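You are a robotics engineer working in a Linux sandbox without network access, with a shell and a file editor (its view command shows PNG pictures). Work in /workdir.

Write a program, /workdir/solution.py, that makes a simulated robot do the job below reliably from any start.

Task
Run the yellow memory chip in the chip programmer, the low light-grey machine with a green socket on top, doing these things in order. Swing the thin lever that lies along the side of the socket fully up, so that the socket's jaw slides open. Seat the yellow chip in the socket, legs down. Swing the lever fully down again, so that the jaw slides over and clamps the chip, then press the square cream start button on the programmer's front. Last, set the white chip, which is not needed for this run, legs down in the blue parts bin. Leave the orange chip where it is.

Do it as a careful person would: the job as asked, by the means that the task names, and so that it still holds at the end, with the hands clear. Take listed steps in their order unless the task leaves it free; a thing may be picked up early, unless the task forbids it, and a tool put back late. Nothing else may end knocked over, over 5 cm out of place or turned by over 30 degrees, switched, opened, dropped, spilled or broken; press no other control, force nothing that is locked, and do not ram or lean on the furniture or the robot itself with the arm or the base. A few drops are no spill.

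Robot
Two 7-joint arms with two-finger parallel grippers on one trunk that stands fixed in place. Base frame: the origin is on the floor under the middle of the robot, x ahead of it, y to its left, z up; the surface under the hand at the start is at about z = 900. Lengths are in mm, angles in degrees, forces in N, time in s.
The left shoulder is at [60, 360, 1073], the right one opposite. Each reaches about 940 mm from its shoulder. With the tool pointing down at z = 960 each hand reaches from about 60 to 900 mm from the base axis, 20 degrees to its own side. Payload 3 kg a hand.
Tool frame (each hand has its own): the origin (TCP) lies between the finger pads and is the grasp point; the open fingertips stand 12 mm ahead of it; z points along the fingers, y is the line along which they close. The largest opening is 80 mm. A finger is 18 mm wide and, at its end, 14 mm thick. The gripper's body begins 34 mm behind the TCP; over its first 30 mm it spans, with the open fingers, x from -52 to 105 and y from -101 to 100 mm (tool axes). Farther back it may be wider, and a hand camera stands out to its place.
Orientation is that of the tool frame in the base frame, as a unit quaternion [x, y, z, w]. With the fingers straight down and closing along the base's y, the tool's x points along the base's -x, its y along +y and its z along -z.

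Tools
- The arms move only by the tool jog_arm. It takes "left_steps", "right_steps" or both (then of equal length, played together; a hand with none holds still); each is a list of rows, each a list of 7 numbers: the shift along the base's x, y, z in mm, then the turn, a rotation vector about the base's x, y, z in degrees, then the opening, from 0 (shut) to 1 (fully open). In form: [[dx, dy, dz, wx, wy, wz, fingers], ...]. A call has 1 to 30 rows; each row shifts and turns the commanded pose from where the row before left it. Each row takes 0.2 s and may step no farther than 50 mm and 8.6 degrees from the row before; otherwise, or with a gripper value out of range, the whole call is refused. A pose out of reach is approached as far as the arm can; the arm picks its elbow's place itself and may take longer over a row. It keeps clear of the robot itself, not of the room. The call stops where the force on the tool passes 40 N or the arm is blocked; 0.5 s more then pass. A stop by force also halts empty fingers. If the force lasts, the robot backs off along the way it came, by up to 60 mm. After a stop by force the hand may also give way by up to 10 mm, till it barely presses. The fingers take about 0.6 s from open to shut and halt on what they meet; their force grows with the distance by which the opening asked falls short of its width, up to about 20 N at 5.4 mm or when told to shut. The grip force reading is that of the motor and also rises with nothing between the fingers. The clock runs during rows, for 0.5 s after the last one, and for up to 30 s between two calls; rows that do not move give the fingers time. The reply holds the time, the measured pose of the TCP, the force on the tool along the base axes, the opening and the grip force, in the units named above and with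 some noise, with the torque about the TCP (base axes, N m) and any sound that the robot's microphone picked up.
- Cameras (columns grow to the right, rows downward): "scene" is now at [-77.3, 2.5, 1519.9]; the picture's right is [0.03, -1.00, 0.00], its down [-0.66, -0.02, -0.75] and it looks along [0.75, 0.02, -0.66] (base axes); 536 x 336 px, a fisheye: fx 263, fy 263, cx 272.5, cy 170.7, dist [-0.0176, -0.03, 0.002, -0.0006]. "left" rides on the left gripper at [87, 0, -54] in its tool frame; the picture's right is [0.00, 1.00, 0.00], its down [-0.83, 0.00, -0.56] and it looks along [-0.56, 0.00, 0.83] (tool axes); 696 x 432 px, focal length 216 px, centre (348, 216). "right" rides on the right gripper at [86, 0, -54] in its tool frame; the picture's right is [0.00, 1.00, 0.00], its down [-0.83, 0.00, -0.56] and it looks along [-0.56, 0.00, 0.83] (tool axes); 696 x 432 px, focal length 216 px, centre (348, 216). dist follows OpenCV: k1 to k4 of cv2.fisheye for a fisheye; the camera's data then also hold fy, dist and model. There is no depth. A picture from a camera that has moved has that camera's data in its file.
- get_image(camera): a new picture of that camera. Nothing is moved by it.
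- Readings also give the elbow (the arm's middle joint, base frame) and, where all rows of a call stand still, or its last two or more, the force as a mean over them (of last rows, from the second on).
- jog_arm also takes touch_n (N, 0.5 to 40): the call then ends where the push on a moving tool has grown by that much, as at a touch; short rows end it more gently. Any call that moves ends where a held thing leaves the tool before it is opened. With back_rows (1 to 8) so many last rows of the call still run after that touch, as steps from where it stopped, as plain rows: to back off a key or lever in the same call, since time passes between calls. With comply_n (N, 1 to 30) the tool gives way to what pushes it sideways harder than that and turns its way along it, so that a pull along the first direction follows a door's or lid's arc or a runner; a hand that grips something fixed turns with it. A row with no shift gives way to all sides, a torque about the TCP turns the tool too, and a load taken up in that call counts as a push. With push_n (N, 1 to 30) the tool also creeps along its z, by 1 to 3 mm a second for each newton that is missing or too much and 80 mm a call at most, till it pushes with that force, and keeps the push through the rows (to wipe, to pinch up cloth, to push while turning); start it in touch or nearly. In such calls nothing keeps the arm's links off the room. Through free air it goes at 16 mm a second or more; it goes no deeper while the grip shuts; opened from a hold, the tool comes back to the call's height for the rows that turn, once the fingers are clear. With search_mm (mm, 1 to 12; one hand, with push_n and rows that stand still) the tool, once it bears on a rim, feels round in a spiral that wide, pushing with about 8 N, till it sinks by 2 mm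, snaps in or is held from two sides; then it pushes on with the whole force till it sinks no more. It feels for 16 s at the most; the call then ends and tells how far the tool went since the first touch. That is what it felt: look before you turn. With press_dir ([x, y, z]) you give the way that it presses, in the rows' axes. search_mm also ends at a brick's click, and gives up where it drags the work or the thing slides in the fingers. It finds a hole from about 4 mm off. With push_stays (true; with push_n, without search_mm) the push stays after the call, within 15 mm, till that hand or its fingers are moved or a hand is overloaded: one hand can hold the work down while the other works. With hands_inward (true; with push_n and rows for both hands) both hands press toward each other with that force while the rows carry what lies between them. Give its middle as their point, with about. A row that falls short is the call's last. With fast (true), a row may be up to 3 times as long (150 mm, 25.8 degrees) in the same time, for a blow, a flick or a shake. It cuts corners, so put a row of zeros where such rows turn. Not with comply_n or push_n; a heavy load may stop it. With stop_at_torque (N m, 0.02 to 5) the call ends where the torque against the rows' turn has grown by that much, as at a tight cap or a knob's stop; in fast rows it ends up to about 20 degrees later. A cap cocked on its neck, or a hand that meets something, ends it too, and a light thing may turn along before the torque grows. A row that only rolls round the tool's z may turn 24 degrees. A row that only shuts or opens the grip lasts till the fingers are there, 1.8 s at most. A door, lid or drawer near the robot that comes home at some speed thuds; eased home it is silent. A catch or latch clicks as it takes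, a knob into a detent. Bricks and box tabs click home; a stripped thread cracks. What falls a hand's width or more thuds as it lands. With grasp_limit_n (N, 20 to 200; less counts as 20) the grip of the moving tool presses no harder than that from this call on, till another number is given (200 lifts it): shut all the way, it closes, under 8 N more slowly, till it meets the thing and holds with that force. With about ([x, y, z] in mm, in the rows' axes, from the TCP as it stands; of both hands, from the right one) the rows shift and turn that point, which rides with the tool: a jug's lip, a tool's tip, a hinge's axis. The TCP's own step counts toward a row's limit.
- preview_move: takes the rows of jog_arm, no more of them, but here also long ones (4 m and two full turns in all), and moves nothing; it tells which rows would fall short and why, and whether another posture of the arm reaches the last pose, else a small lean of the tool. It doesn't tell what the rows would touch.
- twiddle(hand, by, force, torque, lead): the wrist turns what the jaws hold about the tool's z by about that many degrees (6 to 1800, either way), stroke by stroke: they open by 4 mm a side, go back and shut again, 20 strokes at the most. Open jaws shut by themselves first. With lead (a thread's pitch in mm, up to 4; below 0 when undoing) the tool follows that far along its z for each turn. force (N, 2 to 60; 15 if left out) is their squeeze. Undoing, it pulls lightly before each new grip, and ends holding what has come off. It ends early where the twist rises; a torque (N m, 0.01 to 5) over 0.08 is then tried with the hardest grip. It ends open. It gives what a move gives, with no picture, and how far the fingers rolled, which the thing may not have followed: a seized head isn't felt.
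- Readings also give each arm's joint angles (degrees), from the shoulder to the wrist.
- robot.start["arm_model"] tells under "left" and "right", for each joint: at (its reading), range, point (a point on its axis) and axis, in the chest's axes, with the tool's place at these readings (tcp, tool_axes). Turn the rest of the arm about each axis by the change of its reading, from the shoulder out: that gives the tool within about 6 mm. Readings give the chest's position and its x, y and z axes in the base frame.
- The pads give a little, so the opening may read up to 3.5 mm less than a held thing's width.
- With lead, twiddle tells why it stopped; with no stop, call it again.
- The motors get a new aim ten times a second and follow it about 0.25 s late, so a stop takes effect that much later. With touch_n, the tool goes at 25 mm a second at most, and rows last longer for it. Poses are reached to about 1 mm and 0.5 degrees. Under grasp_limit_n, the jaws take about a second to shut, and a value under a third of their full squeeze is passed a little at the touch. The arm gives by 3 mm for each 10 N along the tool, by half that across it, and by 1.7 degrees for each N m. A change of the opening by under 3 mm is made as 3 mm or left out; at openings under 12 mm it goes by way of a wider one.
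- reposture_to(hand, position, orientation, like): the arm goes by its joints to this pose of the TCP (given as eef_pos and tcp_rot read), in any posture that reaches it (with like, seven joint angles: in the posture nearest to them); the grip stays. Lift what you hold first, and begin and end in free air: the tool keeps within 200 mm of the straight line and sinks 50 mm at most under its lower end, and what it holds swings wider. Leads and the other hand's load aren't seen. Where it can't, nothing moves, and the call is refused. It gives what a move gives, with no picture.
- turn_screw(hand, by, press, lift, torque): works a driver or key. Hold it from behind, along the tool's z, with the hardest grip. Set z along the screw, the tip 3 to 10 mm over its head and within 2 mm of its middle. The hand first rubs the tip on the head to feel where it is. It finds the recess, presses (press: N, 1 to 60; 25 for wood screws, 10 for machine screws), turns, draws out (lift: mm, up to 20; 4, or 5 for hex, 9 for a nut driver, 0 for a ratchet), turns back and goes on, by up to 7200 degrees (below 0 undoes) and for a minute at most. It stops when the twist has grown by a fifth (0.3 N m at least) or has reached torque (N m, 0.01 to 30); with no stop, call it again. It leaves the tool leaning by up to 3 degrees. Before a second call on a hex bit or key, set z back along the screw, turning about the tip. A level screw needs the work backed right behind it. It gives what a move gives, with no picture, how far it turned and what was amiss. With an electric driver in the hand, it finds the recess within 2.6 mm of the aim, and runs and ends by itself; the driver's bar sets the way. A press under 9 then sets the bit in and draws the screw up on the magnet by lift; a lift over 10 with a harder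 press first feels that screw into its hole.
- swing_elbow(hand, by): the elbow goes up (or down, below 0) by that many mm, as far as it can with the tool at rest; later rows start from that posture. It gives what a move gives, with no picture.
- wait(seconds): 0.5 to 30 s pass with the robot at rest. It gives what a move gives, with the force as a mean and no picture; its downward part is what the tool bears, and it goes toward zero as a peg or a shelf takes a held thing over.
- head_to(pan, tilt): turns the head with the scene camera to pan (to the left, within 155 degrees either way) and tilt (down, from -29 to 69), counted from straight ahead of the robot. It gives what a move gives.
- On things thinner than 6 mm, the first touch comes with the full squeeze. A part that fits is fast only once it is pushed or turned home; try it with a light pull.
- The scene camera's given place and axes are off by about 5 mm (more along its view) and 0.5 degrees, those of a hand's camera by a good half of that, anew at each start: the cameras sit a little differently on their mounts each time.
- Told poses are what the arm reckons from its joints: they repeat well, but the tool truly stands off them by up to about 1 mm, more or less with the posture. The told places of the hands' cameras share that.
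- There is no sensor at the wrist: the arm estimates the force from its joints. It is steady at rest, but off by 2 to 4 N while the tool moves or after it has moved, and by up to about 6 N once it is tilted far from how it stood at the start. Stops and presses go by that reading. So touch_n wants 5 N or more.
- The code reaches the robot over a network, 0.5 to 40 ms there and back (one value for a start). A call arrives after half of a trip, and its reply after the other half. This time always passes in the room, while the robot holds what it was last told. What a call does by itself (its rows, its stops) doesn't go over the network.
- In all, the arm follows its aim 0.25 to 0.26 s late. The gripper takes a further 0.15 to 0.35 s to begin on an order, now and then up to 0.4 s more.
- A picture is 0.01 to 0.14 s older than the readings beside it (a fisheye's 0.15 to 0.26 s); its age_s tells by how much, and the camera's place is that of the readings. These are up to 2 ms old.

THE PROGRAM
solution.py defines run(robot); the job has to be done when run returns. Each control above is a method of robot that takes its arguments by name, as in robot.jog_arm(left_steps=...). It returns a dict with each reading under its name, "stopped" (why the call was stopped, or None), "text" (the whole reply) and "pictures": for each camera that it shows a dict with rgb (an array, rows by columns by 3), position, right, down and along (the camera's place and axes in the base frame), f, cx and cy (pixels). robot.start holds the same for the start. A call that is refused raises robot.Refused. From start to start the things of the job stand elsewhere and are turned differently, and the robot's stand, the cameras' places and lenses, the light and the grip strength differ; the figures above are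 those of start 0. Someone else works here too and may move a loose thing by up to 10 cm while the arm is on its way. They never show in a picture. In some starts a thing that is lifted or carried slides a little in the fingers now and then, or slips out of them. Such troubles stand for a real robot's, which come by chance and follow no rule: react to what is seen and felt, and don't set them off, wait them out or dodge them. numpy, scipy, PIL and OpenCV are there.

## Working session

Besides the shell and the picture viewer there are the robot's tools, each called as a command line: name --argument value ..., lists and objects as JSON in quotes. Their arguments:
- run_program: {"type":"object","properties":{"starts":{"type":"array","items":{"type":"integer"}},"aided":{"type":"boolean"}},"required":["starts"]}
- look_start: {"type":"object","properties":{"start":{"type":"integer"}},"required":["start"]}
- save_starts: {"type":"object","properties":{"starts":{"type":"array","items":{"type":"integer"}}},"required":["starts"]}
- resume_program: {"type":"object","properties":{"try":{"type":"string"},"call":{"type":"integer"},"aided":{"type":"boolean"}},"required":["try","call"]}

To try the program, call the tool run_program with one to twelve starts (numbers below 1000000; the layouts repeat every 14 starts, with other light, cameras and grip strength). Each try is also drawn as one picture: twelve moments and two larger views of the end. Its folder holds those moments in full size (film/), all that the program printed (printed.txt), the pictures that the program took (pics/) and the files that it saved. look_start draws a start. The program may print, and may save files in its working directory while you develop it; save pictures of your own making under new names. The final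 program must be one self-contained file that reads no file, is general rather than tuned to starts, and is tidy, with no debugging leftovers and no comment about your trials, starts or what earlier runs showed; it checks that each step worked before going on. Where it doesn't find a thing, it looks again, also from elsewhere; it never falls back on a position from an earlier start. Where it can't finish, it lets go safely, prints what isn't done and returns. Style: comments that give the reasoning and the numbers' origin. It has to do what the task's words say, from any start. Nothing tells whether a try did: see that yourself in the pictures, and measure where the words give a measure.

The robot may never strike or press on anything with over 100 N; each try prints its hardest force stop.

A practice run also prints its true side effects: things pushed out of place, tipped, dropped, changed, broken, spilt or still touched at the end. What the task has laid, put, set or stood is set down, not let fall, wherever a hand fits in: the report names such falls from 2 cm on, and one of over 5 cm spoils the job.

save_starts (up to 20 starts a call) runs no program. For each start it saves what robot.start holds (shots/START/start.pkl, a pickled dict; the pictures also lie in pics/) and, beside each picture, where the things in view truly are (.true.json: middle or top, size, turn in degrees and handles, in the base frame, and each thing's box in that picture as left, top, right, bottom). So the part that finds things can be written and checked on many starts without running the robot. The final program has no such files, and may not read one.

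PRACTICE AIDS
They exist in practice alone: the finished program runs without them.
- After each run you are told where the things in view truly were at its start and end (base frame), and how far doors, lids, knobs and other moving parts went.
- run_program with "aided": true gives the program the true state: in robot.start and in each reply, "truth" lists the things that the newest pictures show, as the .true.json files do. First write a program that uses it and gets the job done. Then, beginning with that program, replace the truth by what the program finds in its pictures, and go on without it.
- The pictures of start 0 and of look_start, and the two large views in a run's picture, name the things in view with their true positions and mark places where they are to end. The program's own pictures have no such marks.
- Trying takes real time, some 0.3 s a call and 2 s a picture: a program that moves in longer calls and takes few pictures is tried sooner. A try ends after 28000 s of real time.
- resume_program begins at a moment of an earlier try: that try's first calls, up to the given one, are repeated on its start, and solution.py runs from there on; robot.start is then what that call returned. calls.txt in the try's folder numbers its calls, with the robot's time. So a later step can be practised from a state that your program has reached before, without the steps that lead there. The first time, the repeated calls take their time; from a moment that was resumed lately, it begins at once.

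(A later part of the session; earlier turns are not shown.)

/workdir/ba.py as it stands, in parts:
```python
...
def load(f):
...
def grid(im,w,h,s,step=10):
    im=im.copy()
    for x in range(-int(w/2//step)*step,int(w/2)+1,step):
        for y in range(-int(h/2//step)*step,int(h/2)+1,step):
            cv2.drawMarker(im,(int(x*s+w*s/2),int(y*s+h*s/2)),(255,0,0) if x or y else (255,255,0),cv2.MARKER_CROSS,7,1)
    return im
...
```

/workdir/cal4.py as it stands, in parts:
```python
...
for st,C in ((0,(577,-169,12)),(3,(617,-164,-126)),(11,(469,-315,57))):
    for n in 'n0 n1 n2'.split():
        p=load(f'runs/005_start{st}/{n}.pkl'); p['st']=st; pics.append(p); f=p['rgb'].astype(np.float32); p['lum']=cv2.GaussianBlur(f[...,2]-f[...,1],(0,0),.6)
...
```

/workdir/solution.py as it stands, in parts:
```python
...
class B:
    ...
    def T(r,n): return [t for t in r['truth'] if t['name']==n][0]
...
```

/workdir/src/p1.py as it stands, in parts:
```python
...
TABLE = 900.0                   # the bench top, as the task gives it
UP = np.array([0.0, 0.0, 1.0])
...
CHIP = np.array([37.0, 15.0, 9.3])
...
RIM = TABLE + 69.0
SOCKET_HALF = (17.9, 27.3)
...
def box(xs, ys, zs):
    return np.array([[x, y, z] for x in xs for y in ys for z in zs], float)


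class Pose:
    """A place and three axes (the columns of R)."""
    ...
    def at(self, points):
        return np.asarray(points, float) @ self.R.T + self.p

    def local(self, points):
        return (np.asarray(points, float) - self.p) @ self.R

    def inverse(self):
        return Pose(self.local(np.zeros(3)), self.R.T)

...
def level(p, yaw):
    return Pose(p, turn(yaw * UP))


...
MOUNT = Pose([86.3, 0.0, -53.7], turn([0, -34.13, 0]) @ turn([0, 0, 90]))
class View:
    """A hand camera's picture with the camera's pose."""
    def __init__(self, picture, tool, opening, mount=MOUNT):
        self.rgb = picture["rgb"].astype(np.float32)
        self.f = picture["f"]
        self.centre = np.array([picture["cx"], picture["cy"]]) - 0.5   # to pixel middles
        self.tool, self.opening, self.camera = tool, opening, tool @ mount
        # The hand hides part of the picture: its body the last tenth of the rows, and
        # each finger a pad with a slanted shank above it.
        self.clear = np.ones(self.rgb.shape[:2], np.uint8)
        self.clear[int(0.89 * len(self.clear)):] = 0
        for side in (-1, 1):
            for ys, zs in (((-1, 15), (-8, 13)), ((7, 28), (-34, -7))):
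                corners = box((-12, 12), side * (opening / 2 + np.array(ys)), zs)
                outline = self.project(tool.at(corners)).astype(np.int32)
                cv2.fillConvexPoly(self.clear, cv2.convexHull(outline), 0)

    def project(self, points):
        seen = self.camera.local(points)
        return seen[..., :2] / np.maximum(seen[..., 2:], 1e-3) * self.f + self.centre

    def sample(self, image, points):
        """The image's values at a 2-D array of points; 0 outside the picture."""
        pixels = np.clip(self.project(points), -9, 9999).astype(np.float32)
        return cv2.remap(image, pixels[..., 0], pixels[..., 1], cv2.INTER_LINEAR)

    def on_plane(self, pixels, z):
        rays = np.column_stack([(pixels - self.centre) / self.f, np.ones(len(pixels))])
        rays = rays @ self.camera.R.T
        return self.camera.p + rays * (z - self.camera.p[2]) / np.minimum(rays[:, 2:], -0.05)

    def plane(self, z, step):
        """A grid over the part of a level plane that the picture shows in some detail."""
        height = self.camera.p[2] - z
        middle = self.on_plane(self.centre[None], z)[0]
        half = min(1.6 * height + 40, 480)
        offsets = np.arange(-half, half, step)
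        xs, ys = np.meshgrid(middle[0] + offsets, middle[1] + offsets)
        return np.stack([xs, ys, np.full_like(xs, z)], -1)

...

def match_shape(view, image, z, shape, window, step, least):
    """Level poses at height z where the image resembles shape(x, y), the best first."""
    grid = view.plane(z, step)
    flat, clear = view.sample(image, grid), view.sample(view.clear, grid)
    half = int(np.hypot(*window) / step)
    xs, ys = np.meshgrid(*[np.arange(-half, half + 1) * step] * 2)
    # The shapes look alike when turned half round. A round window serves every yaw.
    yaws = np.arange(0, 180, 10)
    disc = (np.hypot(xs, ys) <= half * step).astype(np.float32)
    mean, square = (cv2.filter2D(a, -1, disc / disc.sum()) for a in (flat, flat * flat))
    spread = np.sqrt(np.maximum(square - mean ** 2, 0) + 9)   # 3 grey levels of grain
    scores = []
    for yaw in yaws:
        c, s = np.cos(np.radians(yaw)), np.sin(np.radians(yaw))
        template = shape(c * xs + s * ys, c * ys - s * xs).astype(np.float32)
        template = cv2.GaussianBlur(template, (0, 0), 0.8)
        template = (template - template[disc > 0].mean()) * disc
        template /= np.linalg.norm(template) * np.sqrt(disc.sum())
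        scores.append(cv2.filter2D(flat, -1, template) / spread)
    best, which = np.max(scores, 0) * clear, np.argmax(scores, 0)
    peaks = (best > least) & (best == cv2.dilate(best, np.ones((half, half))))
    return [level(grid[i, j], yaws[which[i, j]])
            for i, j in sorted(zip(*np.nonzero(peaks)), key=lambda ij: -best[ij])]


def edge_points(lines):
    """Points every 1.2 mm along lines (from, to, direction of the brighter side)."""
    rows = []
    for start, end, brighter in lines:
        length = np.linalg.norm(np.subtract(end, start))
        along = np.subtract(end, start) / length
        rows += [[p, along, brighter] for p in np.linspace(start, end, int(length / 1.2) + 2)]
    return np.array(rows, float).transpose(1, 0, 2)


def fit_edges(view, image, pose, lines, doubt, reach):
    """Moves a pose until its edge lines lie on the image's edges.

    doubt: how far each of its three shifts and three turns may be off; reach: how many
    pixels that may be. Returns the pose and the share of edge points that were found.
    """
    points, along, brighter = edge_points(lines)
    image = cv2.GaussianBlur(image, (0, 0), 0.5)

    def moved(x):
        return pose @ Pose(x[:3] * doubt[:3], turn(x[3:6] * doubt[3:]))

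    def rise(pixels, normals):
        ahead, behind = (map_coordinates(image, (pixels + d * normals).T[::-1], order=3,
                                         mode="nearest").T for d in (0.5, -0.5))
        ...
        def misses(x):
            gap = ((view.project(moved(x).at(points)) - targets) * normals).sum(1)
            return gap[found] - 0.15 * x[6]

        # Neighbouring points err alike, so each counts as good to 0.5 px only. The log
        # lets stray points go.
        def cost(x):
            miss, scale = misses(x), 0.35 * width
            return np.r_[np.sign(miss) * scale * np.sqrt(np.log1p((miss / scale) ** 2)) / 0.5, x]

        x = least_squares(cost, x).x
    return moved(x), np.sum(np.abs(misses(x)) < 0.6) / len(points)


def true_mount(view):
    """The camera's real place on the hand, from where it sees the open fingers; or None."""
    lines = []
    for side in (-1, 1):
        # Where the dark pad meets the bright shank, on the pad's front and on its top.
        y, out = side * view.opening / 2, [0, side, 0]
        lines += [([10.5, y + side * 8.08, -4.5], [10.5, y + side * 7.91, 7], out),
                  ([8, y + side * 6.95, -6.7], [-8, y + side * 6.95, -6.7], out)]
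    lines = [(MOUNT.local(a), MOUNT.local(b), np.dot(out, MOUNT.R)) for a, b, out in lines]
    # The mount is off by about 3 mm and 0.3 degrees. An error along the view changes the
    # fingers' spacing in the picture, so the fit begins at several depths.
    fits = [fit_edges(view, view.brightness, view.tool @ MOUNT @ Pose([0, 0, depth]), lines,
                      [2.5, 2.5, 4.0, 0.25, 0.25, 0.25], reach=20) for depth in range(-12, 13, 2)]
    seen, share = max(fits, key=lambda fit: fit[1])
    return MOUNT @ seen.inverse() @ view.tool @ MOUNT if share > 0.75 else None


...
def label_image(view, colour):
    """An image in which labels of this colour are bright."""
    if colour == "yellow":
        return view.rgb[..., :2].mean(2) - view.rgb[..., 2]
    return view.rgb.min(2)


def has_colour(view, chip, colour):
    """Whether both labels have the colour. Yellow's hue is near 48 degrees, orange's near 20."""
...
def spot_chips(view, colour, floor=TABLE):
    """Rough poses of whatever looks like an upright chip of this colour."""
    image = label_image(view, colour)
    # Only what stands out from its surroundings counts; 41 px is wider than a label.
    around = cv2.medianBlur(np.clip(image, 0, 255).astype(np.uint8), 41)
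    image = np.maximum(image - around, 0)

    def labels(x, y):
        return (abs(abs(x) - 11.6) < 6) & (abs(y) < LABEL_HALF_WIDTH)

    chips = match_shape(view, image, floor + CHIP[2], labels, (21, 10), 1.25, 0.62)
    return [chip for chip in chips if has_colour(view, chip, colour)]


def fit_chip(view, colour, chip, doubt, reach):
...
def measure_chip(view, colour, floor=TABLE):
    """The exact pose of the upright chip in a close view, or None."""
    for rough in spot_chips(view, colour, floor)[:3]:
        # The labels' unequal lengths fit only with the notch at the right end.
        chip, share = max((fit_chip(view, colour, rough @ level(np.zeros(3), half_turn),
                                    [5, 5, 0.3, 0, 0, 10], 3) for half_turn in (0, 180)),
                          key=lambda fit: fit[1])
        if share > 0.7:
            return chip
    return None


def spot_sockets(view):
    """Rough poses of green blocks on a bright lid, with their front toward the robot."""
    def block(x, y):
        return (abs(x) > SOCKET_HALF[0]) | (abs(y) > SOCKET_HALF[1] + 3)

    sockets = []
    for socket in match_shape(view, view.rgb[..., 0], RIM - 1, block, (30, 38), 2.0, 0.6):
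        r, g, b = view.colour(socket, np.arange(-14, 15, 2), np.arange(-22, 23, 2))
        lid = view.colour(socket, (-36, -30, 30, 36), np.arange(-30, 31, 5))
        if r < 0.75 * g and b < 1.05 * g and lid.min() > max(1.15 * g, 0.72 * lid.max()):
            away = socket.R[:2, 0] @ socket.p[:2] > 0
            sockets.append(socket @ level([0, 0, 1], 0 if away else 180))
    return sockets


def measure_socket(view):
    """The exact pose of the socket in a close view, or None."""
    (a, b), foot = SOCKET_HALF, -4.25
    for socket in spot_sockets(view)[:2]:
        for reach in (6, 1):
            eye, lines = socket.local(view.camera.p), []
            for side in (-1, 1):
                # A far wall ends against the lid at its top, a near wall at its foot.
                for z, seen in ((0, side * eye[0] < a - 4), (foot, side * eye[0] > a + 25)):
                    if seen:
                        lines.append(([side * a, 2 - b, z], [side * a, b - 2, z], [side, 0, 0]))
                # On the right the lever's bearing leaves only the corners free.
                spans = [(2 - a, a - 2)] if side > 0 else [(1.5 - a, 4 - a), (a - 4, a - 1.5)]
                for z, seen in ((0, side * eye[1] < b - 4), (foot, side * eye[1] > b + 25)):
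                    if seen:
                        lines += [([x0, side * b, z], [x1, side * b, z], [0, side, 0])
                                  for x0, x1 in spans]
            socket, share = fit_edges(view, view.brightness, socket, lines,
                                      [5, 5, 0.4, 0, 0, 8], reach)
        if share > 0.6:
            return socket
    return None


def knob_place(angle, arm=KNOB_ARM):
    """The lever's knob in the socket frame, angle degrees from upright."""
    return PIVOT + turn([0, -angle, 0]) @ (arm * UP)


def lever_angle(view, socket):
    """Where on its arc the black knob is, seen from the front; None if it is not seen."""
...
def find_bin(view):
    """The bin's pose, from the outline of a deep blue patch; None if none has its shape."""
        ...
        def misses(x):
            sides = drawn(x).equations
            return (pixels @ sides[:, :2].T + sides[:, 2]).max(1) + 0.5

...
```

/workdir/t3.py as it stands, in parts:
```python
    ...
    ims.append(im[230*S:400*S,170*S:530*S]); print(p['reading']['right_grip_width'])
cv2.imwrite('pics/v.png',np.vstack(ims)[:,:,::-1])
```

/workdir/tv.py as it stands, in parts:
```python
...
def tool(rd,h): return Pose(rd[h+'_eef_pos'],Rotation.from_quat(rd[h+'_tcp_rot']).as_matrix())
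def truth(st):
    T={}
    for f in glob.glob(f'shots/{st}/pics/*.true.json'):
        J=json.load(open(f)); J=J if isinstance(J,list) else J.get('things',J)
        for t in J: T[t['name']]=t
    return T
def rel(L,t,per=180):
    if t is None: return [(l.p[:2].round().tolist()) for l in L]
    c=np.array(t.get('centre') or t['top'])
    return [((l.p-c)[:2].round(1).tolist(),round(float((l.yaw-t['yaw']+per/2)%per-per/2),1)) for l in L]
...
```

```bash
cd /workdir; python - <<'E'
s=open('src/p1.py').read()
s=s.replace("[2.5, 2.5, 4.0, 0.25, 0.25, 0.25], reach=20) for depth in range(-12, 13, 2)]","[2.5, 2.5, 5.0, 0.25, 0.25, 0.25], reach=22) for depth in range(-20, 21, 2)]")
s=s.replace('''        # The hand hides part of the picture: its body the last tenth of the rows, and
        # each finger a pad with a slanted shank above it.
        self.clear = np.ones(self.rgb.shape[:2], np.uint8)
        self.clear[int(0.89 * len(self.clear)):] = 0
''','''        # The hand hides part of the picture: its body the last rows, and each finger
        # a pad with a slanted shank above it.
        self.clear = np.ones(self.rgb.shape[:2], np.uint8)
        self.clear[int(self.project(tool.at([22, 0, -33]))[1]):] = 0
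''')
s=s.replace('''    return [level(grid[i, j], yaws[which[i, j]])
            for i, j in sorted(zip(*np.nonzero(peaks)), key=lambda ij: -best[ij])]''','''    return [(best[i, j], level(grid[i, j], yaws[which[i, j]]))
            for i, j in sorted(zip(*np.nonzero(peaks)), key=lambda ij: -best[ij])]''')
open('src/p1.py','w').write(s)
E
cat > t5.py <<'E'
from tv import *
M=pickle.load(open('mounts.pkl','rb'))
out={}
for st in range(14):
    s=pickle.load(open(f'shots/{st}/start.pkl','rb')); T=truth(st)
    for h in('left','right'):
        v=View(s['pictures'][h],tool(s,h),s[h+'_grip_width'],M[st,h])
        for colour,nm in(('yellow','boot memory chip'),('white','blank memory chip')):
            image=label_image(v,colour); around=cv2.medianBlur(np.clip(image,0,255).astype(np.uint8),41); image=np.maximum(image-around,0)
            L=match_shape(v,image,TABLE+9.3,lambda x,y:(abs(abs(x)-11.6)<6)&(abs(y)<6.1),(30,12),1.25,.5)
            for sc,c in L:
                if not has_colour(v,c,colour): continue
                f=lambda xs,ys:v.sample(image,c.at(box(xs,ys,[0]))[None])[0]
                l=sorted([f(np.arange(8,16)*k,np.arange(-4,5)).mean() for k in(1,-1)]); gap=min(f([x],np.arange(-6,7)).mean() for x in range(-4,6))
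                a=np.radians(np.arange(0,360,10)); ring=v.sample(image,c.at(np.column_stack([29*np.cos(a),18*np.sin(a),0*a]))[None])[0]
                true=np.linalg.norm(c.p[:2]-T[nm]['centre'][:2])<8
                out.setdefault((colour,true),[]).append((sc,l[0],l[0]/l[1],gap/l[0],np.sort(ring)[-3]/l[0],v.camera.local(c.p)[2],*((c.p[:2]-T[nm]['centre'][:2]))))
np.set_printoptions(precision=2,suppress=True,linewidth=200)
for k,L in out.items():
    L=np.array(sorted(L,reverse=True)); print(k,len(L))
    if k[1]: print(' min',L.min(0),'\n max',L.max(0),'\n med',np.median(L,0))
    else: print(L[:7])
    print(' pass',np.sum((L[:,0]>.62)&(L[:,2]>.6)&(L[:,3]<.65)&(L[:,4]<.25)&(L[:,1]>25)))
E
python t5.py
```

```text
('white', np.True_) 16
 min [  0.89  75.22   0.77   0.01   0.   385.75  -3.01  -2.89] 
 max [  0.95 117.7    0.98   0.17   0.04 491.03   2.42   3.27] 
 med [  0.92  99.24   0.89   0.06   0.   428.8   -0.43  -0.  ]
 pass 16
('white', np.False_) 518
[[    0.89     4.83     0.11     0.       3.28   477.43    28.67  -885.48]
 [    0.76   123.1      0.98     0.9      0.     250.14  -367.05  -736.77]
 [    0.76    54.85     0.91     0.02     0.32   415.09  -265.79 -1189.77]
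 [    0.75    93.6      0.89     0.99     0.01   271.5   -364.01  -735.83]
 [    0.75    49.1      0.87     0.04     0.44   408.07  -278.29 -1168.52]
 [    0.74    50.96     0.96     0.01     0.49   429.41  -264.22 -1178.55]
 [    0.74   110.78     0.98     0.94     0.01   254.98  -367.58  -735.48]]
 pass 1
('yellow', np.True_) 17
 min [  0.57  33.33   0.52   0.     0.   229.61  -4.69  -5.64] 
 max [  0.97 133.78   1.     0.21   0.37 419.02   2.32   1.52] 
 med [  0.94 115.19   0.96   0.     0.   287.76  -0.51   0.05]
 pass 15
('yellow', np.False_) 33
[[   0.69   30.01    0.96    0.83    0.47  426.9   247.67 -558.48]
 [   0.68   30.34    0.93    0.84    0.43  470.22  250.6  -520.67]
 [   0.68   28.69    0.88    0.88    0.64  557.32  284.96 -489.77]
 [   0.67   32.74    0.97    0.86    0.48  423.41  236.7  -530.52]
 [   0.67   26.99    0.91    0.88    0.29  474.06  248.98 -533.6 ]
 [   0.66   23.36    0.87    0.96    0.51  442.19  250.74 -538.08]
 [   0.66   23.63    0.75    0.89    0.76  570.03  281.03 -490.05]]
 pass 0/workdir/t5.py:17: RuntimeWarning: invalid value encountered in scalar divide
  out.setdefault((colour,true),[]).append((sc,l[0],l[0]/l[1],gap/l[0],np.sort(ring)[-3]/l[0],v.camera.local(c.p)[2],*((c.p[:2]-T[nm]['centre'][:2]))))
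/workdir/t5.py:17: RuntimeWarning: divide by zero encountered in scalar divide
  out.setdefault((colour,true),[]).append((sc,l[0],l[0]/l[1],gap/l[0],np.sort(ring)[-3]/l[0],v.camera.local(c.p)[2],*((c.p[:2]-T[nm]['centre'][:2]))))
```

```bash
cd /workdir; python - <<'E'
s=open('src/p1.py').read()
s=s.replace('''    return [(best[i, j], level(grid[i, j], yaws[which[i, j]]))
''','''    return [level(grid[i, j], yaws[which[i, j]])
''')
s=s.replace("def match_shape(view, image, z, shape, window, step, least):\n    \"\"\"Level poses at height z where the image resembles shape(x, y), the best first.\"\"\"","def match_shape(view, image, z, shape, radius, step, least):\n    \"\"\"Level poses at height z where the image correlates with shape(x, y), the best first.\"\"\"")
s=s.replace("half = int(np.hypot(*window) / step)","half = int(radius / step)")
s=s.replace('''    chips = match_shape(view, image, floor + CHIP[2], labels, (21, 10), 1.25, 0.62)
    return [chip for chip in chips if has_colour(view, chip, colour)]''','''    def two_patches(chip):
        """Lettering and bright strips lack two like patches with a dark gap between."""
        rows = chip.at(box(np.arange(-15, 16), np.arange(-5, 6), [0])).reshape(31, 11, 3)
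        along = view.sample(image, rows).mean(1)
        dimmer, brighter = sorted((along[:8].mean(), along[-8:].mean()))
        return dimmer > max(20, 0.55 * brighter) and along[10:21].min() < 0.55 * dimmer

    chips = match_shape(view, image, floor + CHIP[2], labels, 31, 1.25, 0.72)
    return [chip for chip in chips if two_patches(chip) and has_colour(view, chip, colour)]''')
s=s.replace('''        return (abs(x) > SOCKET_HALF[0]) | (abs(y) > SOCKET_HALF[1] + 3)

    sockets = []
    for socket in match_shape(view, view.rgb[..., 0], RIM - 1, block, (30, 38), 2.0, 0.6):''','''        return (abs(x) < SOCKET_HALF[0] + 1) & (abs(y) < SOCKET_HALF[1] + 4)

    green, sockets = np.clip(view.rgb[..., 1] - view.rgb[..., 0], 0, 40), []
    for socket in match_shape(view, green, RIM - 1, block, 48, 2.0, 0.6):''')
open('src/p1.py','w').write(s)
E
cat > t6.py <<'E'
from tv import *
M=pickle.load(open('mounts.pkl','rb'))
for st in range(14):
    s=pickle.load(open(f'shots/{st}/start.pkl','rb')); T=truth(st); o=[]
    for h in('left','right'):
        v=View(s['pictures'][h],tool(s,h),s[h+'_grip_width'],M[st,h]); S=dict(T['chip socket']); S['yaw']+=90
        o+=[h[0],len(spot_chips(v,'yellow')),len(spot_chips(v,'white')),rel(spot_sockets(v),S,360)]
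    print(st,*o)
for st in (0,3,11):
    T=truth(st); S=dict(T['chip socket']); S['yaw']+=90
    if st==11:S['top']=[707.1,-707.7,0]
    else: S['top']=[742.6,-671.6,0]
    for n in 's0 s1 s2 s3 s4 s5 s6 s7 s8 s9 c0 c1 c2 c3 c4 n0 n1 n2'.split():
        r=pickle.load(open(f'runs/005_start{st}/{n}.pkl','rb')); rd=r['reading']
        v=View(r['pictures']['right'],tool(rd,'right'),rd['right_grip_width'],M[st,'right']); t0=time.time()
        if n[0]=='s':
            k=measure_socket(v); print(n,rel([k] if k else [],S,360),*(['%.1f'%k.p[2],lever_angle(v,k)] if k else []),end=' ')
        if n[0]=='c':
            k=measure_chip(v,'yellow'); print(n,rel([k] if k else [],T['boot memory chip'],360),end=' ')
        if n[0]=='n':
            k=find_bin(v); print(n,rel([k] if k else [],T['parts bin']),end=' ')
    print()
E
python t6.py
```

```text
0 l 0 1 [] r 1 0 [([1.9, 2.7], -15.0)]
1 l 1 1 [] r 1 1 []
2 l 1 1 [] r 1 0 [([3.8, -3.7], -55.0)]
3 l 1 1 [] r 0 0 []
4 l 1 1 [] r 0 2 []
5 l 1 1 [] r 0 2 [([-0.4, -2.8], -15.0)]
6 l 1 1 [] r 1 0 []
7 l 1 1 [] r 0 0 [([-2.6, -5.1], -5.0)]
8 l 0 1 [] r 1 0 [([-3.1, -4.6], 5.0)]
9 l 0 1 [] r 0 0 [([-6.8, -1.4], -5.0)]
10 l 0 1 [] r 1 0 [([-1.9, 3.0], -15.0)]
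11 l 0 1 [] r 1 1 [([-9.6, -2.5], 5.0)]
12 l 0 1 [] r 0 0 [([0.2, 0.1], -5.0)]
13 l 1 1 [] r 0 0 [([-15.1, -6.0], 45.0)]
s0 [([-5.2, -5.8], 0.1)] 968.5 None s1 [([-5.3, -5.6], 0.0)] 968.8 None s2 [([-0.0, -0.1], -0.1)] 969.0 86.0 s3 [([-0.1, -0.4], -0.0)] 969.1 85.5 s4 [([-8.7, -9.1], -0.0)] 968.9 None s5 [([0.0, -0.1], -0.2)] 968.8 85.0 s6 [([-0.0, -0.0], -0.0)] 969.0 86.0 s7 [([0.4, 0.3], -0.1)] 968.4 78.0 s8 [([0.2, 0.1], -0.1)] 969.0 83.5 s9 [([0.1, -0.0], -0.0)] 968.9 82.5 c0 [([0.3, -0.4], -0.4)] c1 [([0.4, -0.4], -0.7)] c2 [([0.1, -0.9], -0.6)] c3 [([-0.0, 0.0], -0.6)] c4 [([-0.0, -0.0], -0.5)] n0 [([-0.3, -0.6], 0.3)] n1 [([0.0, -1.3], 0.3)] n2 [([1.1, -3.6], 0.7)] 
s0 [([-0.6, 0.3], 0.1)] 969.0 87.5 s1 [([-0.5, -0.2], 0.0)] 969.1 87.5 s2 [([-0.3, -0.4], -0.0)] 969.1 86.0 s3 [([-2.6, 1.0], -0.1)] 969.4 84.5 s4 [([-9.2, -9.3], -0.1)] 968.7 None s5 [([-0.4, -0.7], -0.3)] 968.6 85.0 s6 [([-0.4, -0.0], -0.2)] 969.0 85.0 s7 [([0.0, -0.2], 0.4)] 968.7 77.5 s8 [([-0.2, -0.1], 0.2)] 968.9 82.0 s9 [([-0.2, -0.2], 0.0)] 969.1 83.0 c0 [([-0.3, -0.2], -0.0)] c1 [([-0.0, 0.2], 0.3)] c2 [([-0.2, -0.3], -0.4)] c3 [([-0.2, 0.8], 0.1)] c4 [([-0.6, 0.7], 0.2)] n0 [([-1.0, -0.9], -0.2)] n1 [] n2 [([1.1, -1.6], -0.3)] 
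s0 [([-0.1, 0.1], -0.1)] 969.3 86.0 s1 [([-0.0, 0.2], -0.2)] 969.5 86.0 s2 [([-6.1, -5.5], -0.0)] 969.1 None s3 [([0.6, -1.0], -0.4)] 968.9 84.5 s4 [([-8.7, -9.2], -0.4)] 969.2 None s5 [([-0.0, -0.5], -0.2)] 969.0 85.5 s6 [([0.1, -0.3], -0.1)] 969.0 85.0 s7 [([0.4, -0.0], 0.0)] 968.8 77.0 s8 [([-0.3, -0.1], -0.0)] 969.2 82.5 s9 [([-0.5, -0.2], 0.0)] 969.3 82.0 c0 [([1.1, 1.1], -0.6)] c1 [([1.6, 1.5], -0.3)] c2 [([0.9, 0.7], -0.5)] c3 [([1.4, 1.2], -0.1)] c4 [([0.8, 2.0], -0.1)] n0 [([7.6, -1.5], 1.5)] n1 [([6.2, -2.0], 1.2)] n2 [([9.0, -0.1], 1.1)] 
```

```bash
cd /workdir; cat > t7.py <<'E'
from tv import *
M=pickle.load(open('mounts.pkl','rb')); ims=[]
for st in range(14):
    s=pickle.load(open(f'shots/{st}/start.pkl','rb')); T=truth(st); h='right'
    v=View(s['pictures'][h],tool(s,h),s[h+'_grip_width'],M[st,h]); S=level(T['chip socket']['top']+5*UP,-45)
    xs,ys=np.meshgrid(np.arange(-64,64,.5),np.arange(-64,64,.5)); G=S.at(np.stack([-ys,-xs,0*xs],-1))
    g=np.clip(v.rgb[...,1]-v.rgb[...,0],0,40)
    ims.append(np.vstack([v.sample(v.rgb,G)*(.6+.4*v.sample(v.clear,G)[...,None]),v.sample(g,G)[...,None].repeat(3,2)*6]))
cv2.imwrite('pics/v.png',cv2.resize(np.vstack([np.hstack(ims[:7]),np.hstack(ims[7:])]),None,fx=.8,fy=.8)[:,:,::-1].astype(np.uint8))
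r=pickle.load(open('runs/005_start11/n1.pkl','rb')); print([t for t in r['truth'] if t['name'] in('parts bin','boot memory chip')])
E
python t7.py
```

```text
[{'name': 'boot memory chip', 'centre': [313.0, -296.0, 905.0], 'size': [37.0, 16.0, 9.0], 'yaw': -140.0, 'tilt': 0, 'foot_top_z': [900.0, 909.0]}, {'name': 'parts bin', 'top': [469.0, -315.0, 904.0], 'size': [170.0, 120.0], 'yaw': 57.0}]
```

View /workdir/pics/v.png

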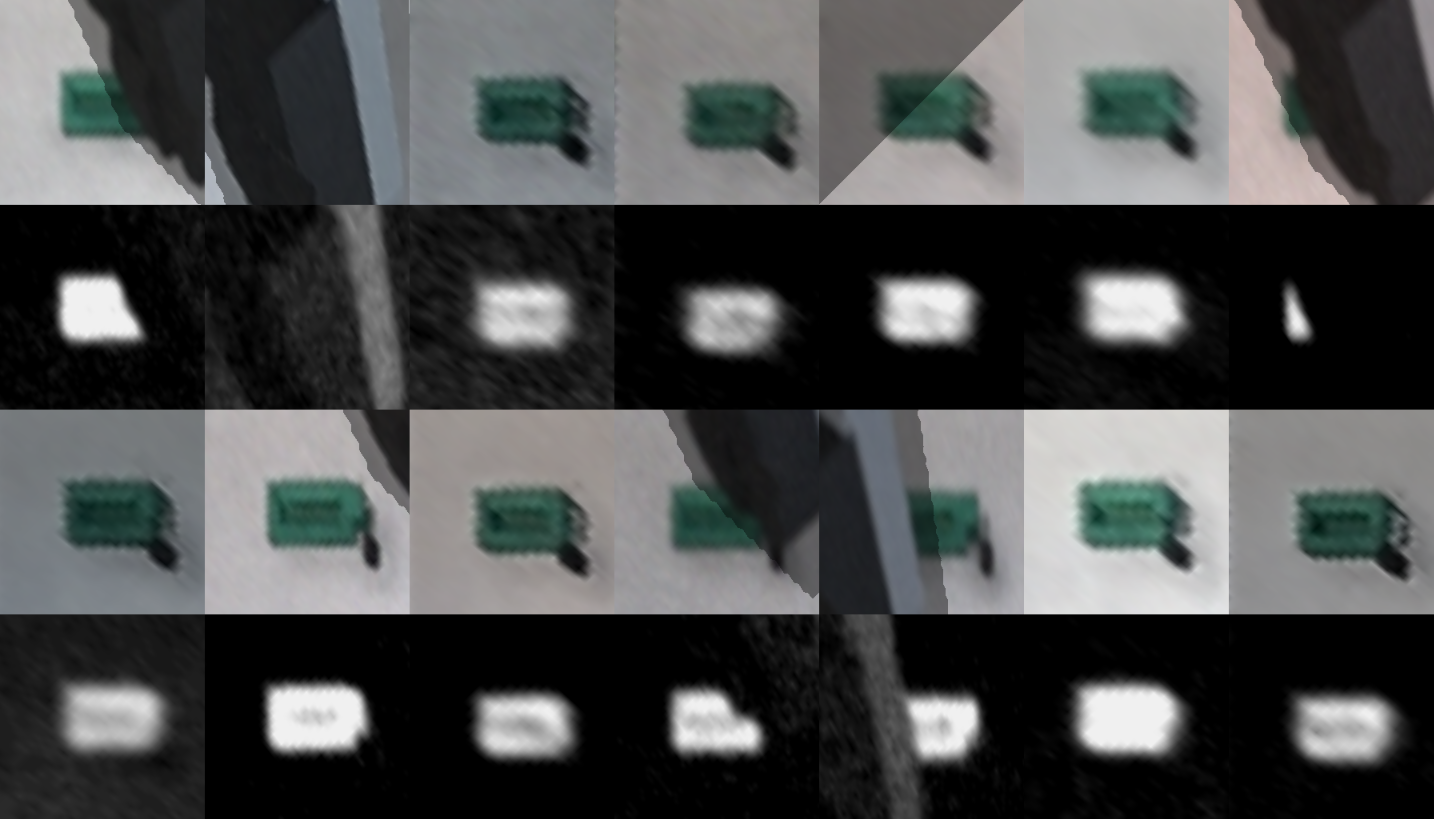

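```bash
cd /workdir; python - <<'E'
s=open('src/p1.py').read()
a=s.index('        height = self.camera.p[2] - z\n'); b=s.index('        return np.stack([xs, ys, np.full_like')
s=s[:a]+'''        rows, columns = self.clear.shape
        corners = self.on_plane(box((0, columns), (0, rows), [0])[:, :2], z)[:, :2]
        limit = min(3 * (self.camera.p[2] - z) + 40, 700)   # beyond, it is seen too flatly
        low = np.maximum(corners.min(0) - 40, self.camera.p[:2] - limit)
        high = np.minimum(corners.max(0) + 40, self.camera.p[:2] + limit)
        xs, ys = np.meshgrid(np.arange(low[0], high[0], step), np.arange(low[1], high[1], step))
'''+s[b:]
s=s.replace('''    rows = []
    for start, end, brighter in lines:
        length = np.linalg.norm(np.subtract(end, start))
        along = np.subtract(end, start) / length
        rows += [[p, along, brighter] for p in np.linspace(start, end, int(length / 1.2) + 2)]
    return np.array(rows, float).transpose(1, 0, 2)
''','''    rows, owners = [], []
    for number, (start, end, brighter) in enumerate(lines):
        length = np.linalg.norm(np.subtract(end, start))
        along = np.subtract(end, start) / length
        for point in np.linspace(start, end, int(length / 1.2) + 2):
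            rows.append([point, along, brighter])
            owners.append(number)
    return *np.array(rows, float).transpose(1, 0, 2), np.array(owners)
''')
s=s.replace("points, along, brighter = edge_points(lines)","points, along, brighter, owners = edge_points(lines)")
s=s.replace("Returns the pose and the share of edge points that were found.","Returns the pose and, for each line, the share of it that is seen.")
s=s.replace("    return moved(x), np.sum(np.abs(misses(x)) < 0.6) / len(points)","    seen = np.bincount(owners[found], np.abs(misses(x)) < 0.6, len(lines))\n    return moved(x), seen / np.bincount(owners)")
s=s.replace('''    seen, share = max(fits, key=lambda fit: fit[1])
    return MOUNT @ seen.inverse() @ view.tool @ MOUNT if share > 0.75 else None''','''    seen, shares = max(fits, key=lambda fit: fit[1].mean())
    return MOUNT @ seen.inverse() @ view.tool @ MOUNT if shares.min() > 0.5 else None''')
s=s.replace('''        chip, share = max((fit_chip(view, colour, rough @ level(np.zeros(3), half_turn),
                                    [5, 5, 0.3, 0, 0, 10], 3) for half_turn in (0, 180)),
                          key=lambda fit: fit[1])
        if share > 0.7:''','''        fits = [fit_chip(view, colour, rough @ level(np.zeros(3), half_turn),
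                         [5, 5, 0.3, 0, 0, 10], 3) for half_turn in (0, 180)]
        chip, shares = max(fits, key=lambda fit: fit[1].mean())
        if shares.mean() > 0.7:''')
s=s.replace('''            sockets.append(socket @ level([0, 0, 1], 0 if away else 180))''','''            # The green patch includes the lever's bearing, 9 mm wide, on the right.
            sockets.append(socket @ level(UP, 0 if away else 180) @ Pose([0, 4.5, 0]))''')
a=s.index('        for reach in (6, 1):'); b=s.index('def knob_place')
s=s[:a]+'''        for reach in (12, 1):
            # A far wall ends against the lid at its top, a near wall at its foot. Walls
            # that are seen almost edge-on are left out.
            eye, lines, corners = socket.local(view.camera.p), [], []
            for side in (-1, 1):
                if not -4 < side * eye[0] - a < 25:
                    z = foot * (side * eye[0] > a)
                    lines.append(([side * a, 2 - b, z], [side * a, b - 2, z], [side, 0, 0]))
            z = foot * (eye[1] > b)
            lines.append(([2 - a, b, z], [a - 2, b, z], [0, 1, 0]))
            # On the right the lever's bearing leaves only the corners free.
            if eye[1] > -b:
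                corners = [([x, -b, 0], [x + 2.5, -b, 0], [0, -1, 0]) for x in (1.5 - a, a - 4)]
            socket, shares = fit_edges(view, view.brightness, socket, lines + corners,
                                       [5, 5, 0.4, 0, 0, 8], reach)
        if shares[:len(lines)].min() > 0.4:
            return socket
    return None


'''+s[b:]
open('src/p1.py','w').write(s)
s=open('t6.py').read().replace("[([","[([").replace("'n0 n1 n2'","''").replace(" c0 c1 c2 c3 c4 n0 n1 n2"," c1")
open('t6.py','w').write(s)
E
python t6.py
```

```text
0 l 0 1 [] r 1 1 [([4.2, 4.6], -15.0)]
1 l 1 1 [([-5.2, -0.8], 5.0)] r 1 1 []
2 l 1 1 [([-1.0, 6.4], 5.0)] r 1 0 [([-0.7, 1.6], -5.0)]
3 l 1 1 [([-5.0, 10.4], 5.0)] r 1 0 [([-6.9, 1.2], -5.0)]
4 l 1 1 [([-1.6, 3.2], -5.0)] r 1 2 [([3.1, 1.9], -5.0)]
5 l 1 1 [([0.4, -1.1], -5.0)] r 1 2 [([3.5, 0.6], -5.0)]
6 l 1 1 [([-4.2, -1.6], -5.0)] r 1 0 []
7 l 1 1 [([-1.6, -4.8], 5.0)] r 1 0 [([1.8, -1.1], -5.0)]
8 l 0 1 [] r 1 0 [([0.5, -0.8], 5.0)]
9 l 0 1 [] r 1 0 [([-3.4, 1.2], -5.0)]
10 l 0 1 [] r 1 1 [([1.7, 5.4], -15.0)]
11 l 0 1 [] r 1 1 [([-6.7, 1.1], 5.0)]
12 l 0 1 [([4.8, 4.5], 5.0)] r 1 0 [([4.1, 2.8], -5.0)]
13 l 1 1 [([-2.0, 6.0], 5.0)] r 1 0 [([-5.1, 2.4], -5.0)]
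s0 [([-0.1, -0.0], -0.0)] 969.1 88.0 s1 [([-0.2, -0.0], -0.0)] 969.2 88.0 s2 [([-0.0, -0.1], -0.1)] 969.0 86.0 s3 [([0.6, -0.6], 0.1)] 968.8 85.5 s4 [([0.2, -0.5], -0.1)] 968.6 86.0 s5 [([0.0, -0.1], -0.2)] 968.8 85.0 s6 [([-0.0, -0.2], -0.0)] 968.9 86.0 s7 [([0.3, 0.3], -0.1)] 968.5 78.0 s8 [([0.2, 0.1], -0.2)] 969.0 83.5 s9 [([0.0, -0.1], -0.0)] 968.9 82.5 c1 [([0.4, -0.4], -0.7)] 
s0 [([-0.6, 0.3], 0.1)] 969.0 87.5 s1 [([-0.5, -0.2], 0.0)] 969.1 87.5 s2 [([-0.3, -0.4], -0.0)] 969.1 86.0 s3 [([-3.5, 1.3], -0.3)] 969.6 84.5 s4 [([-0.3, -0.5], -0.1)] 968.6 85.5 s5 [([-0.4, -0.7], -0.3)] 968.7 85.0 s6 [([-0.4, -0.4], -0.1)] 968.6 85.0 s7 [([-0.1, -0.2], 0.4)] 968.8 77.5 s8 [([-0.5, -0.3], 0.1)] 969.0 81.5 s9 [([-0.4, -0.4], 0.0)] 969.1 82.0 c1 [([-0.0, 0.2], 0.3)] 
s0 [([-0.1, 0.1], -0.1)] 969.3 86.0 s1 [([-0.0, 0.2], -0.2)] 969.5 86.0 s2 [([-0.1, 0.6], -0.0)] 969.2 85.0 s3 [([0.9, -1.1], -0.4)] 968.8 84.5 s4 [([0.1, -0.6], -0.3)] 969.1 85.0 s5 [([-0.0, -0.5], -0.2)] 969.0 85.5 s6 [([0.1, -0.1], -0.1)] 969.1 85.5 s7 [([0.5, -0.0], 0.0)] 968.8 77.0 s8 [([-0.5, -0.4], 0.0)] 969.4 81.5 s9 [([-0.7, -0.4], 0.0)] 969.4 81.5 c1 [([1.6, 1.5], -0.3)] 
```

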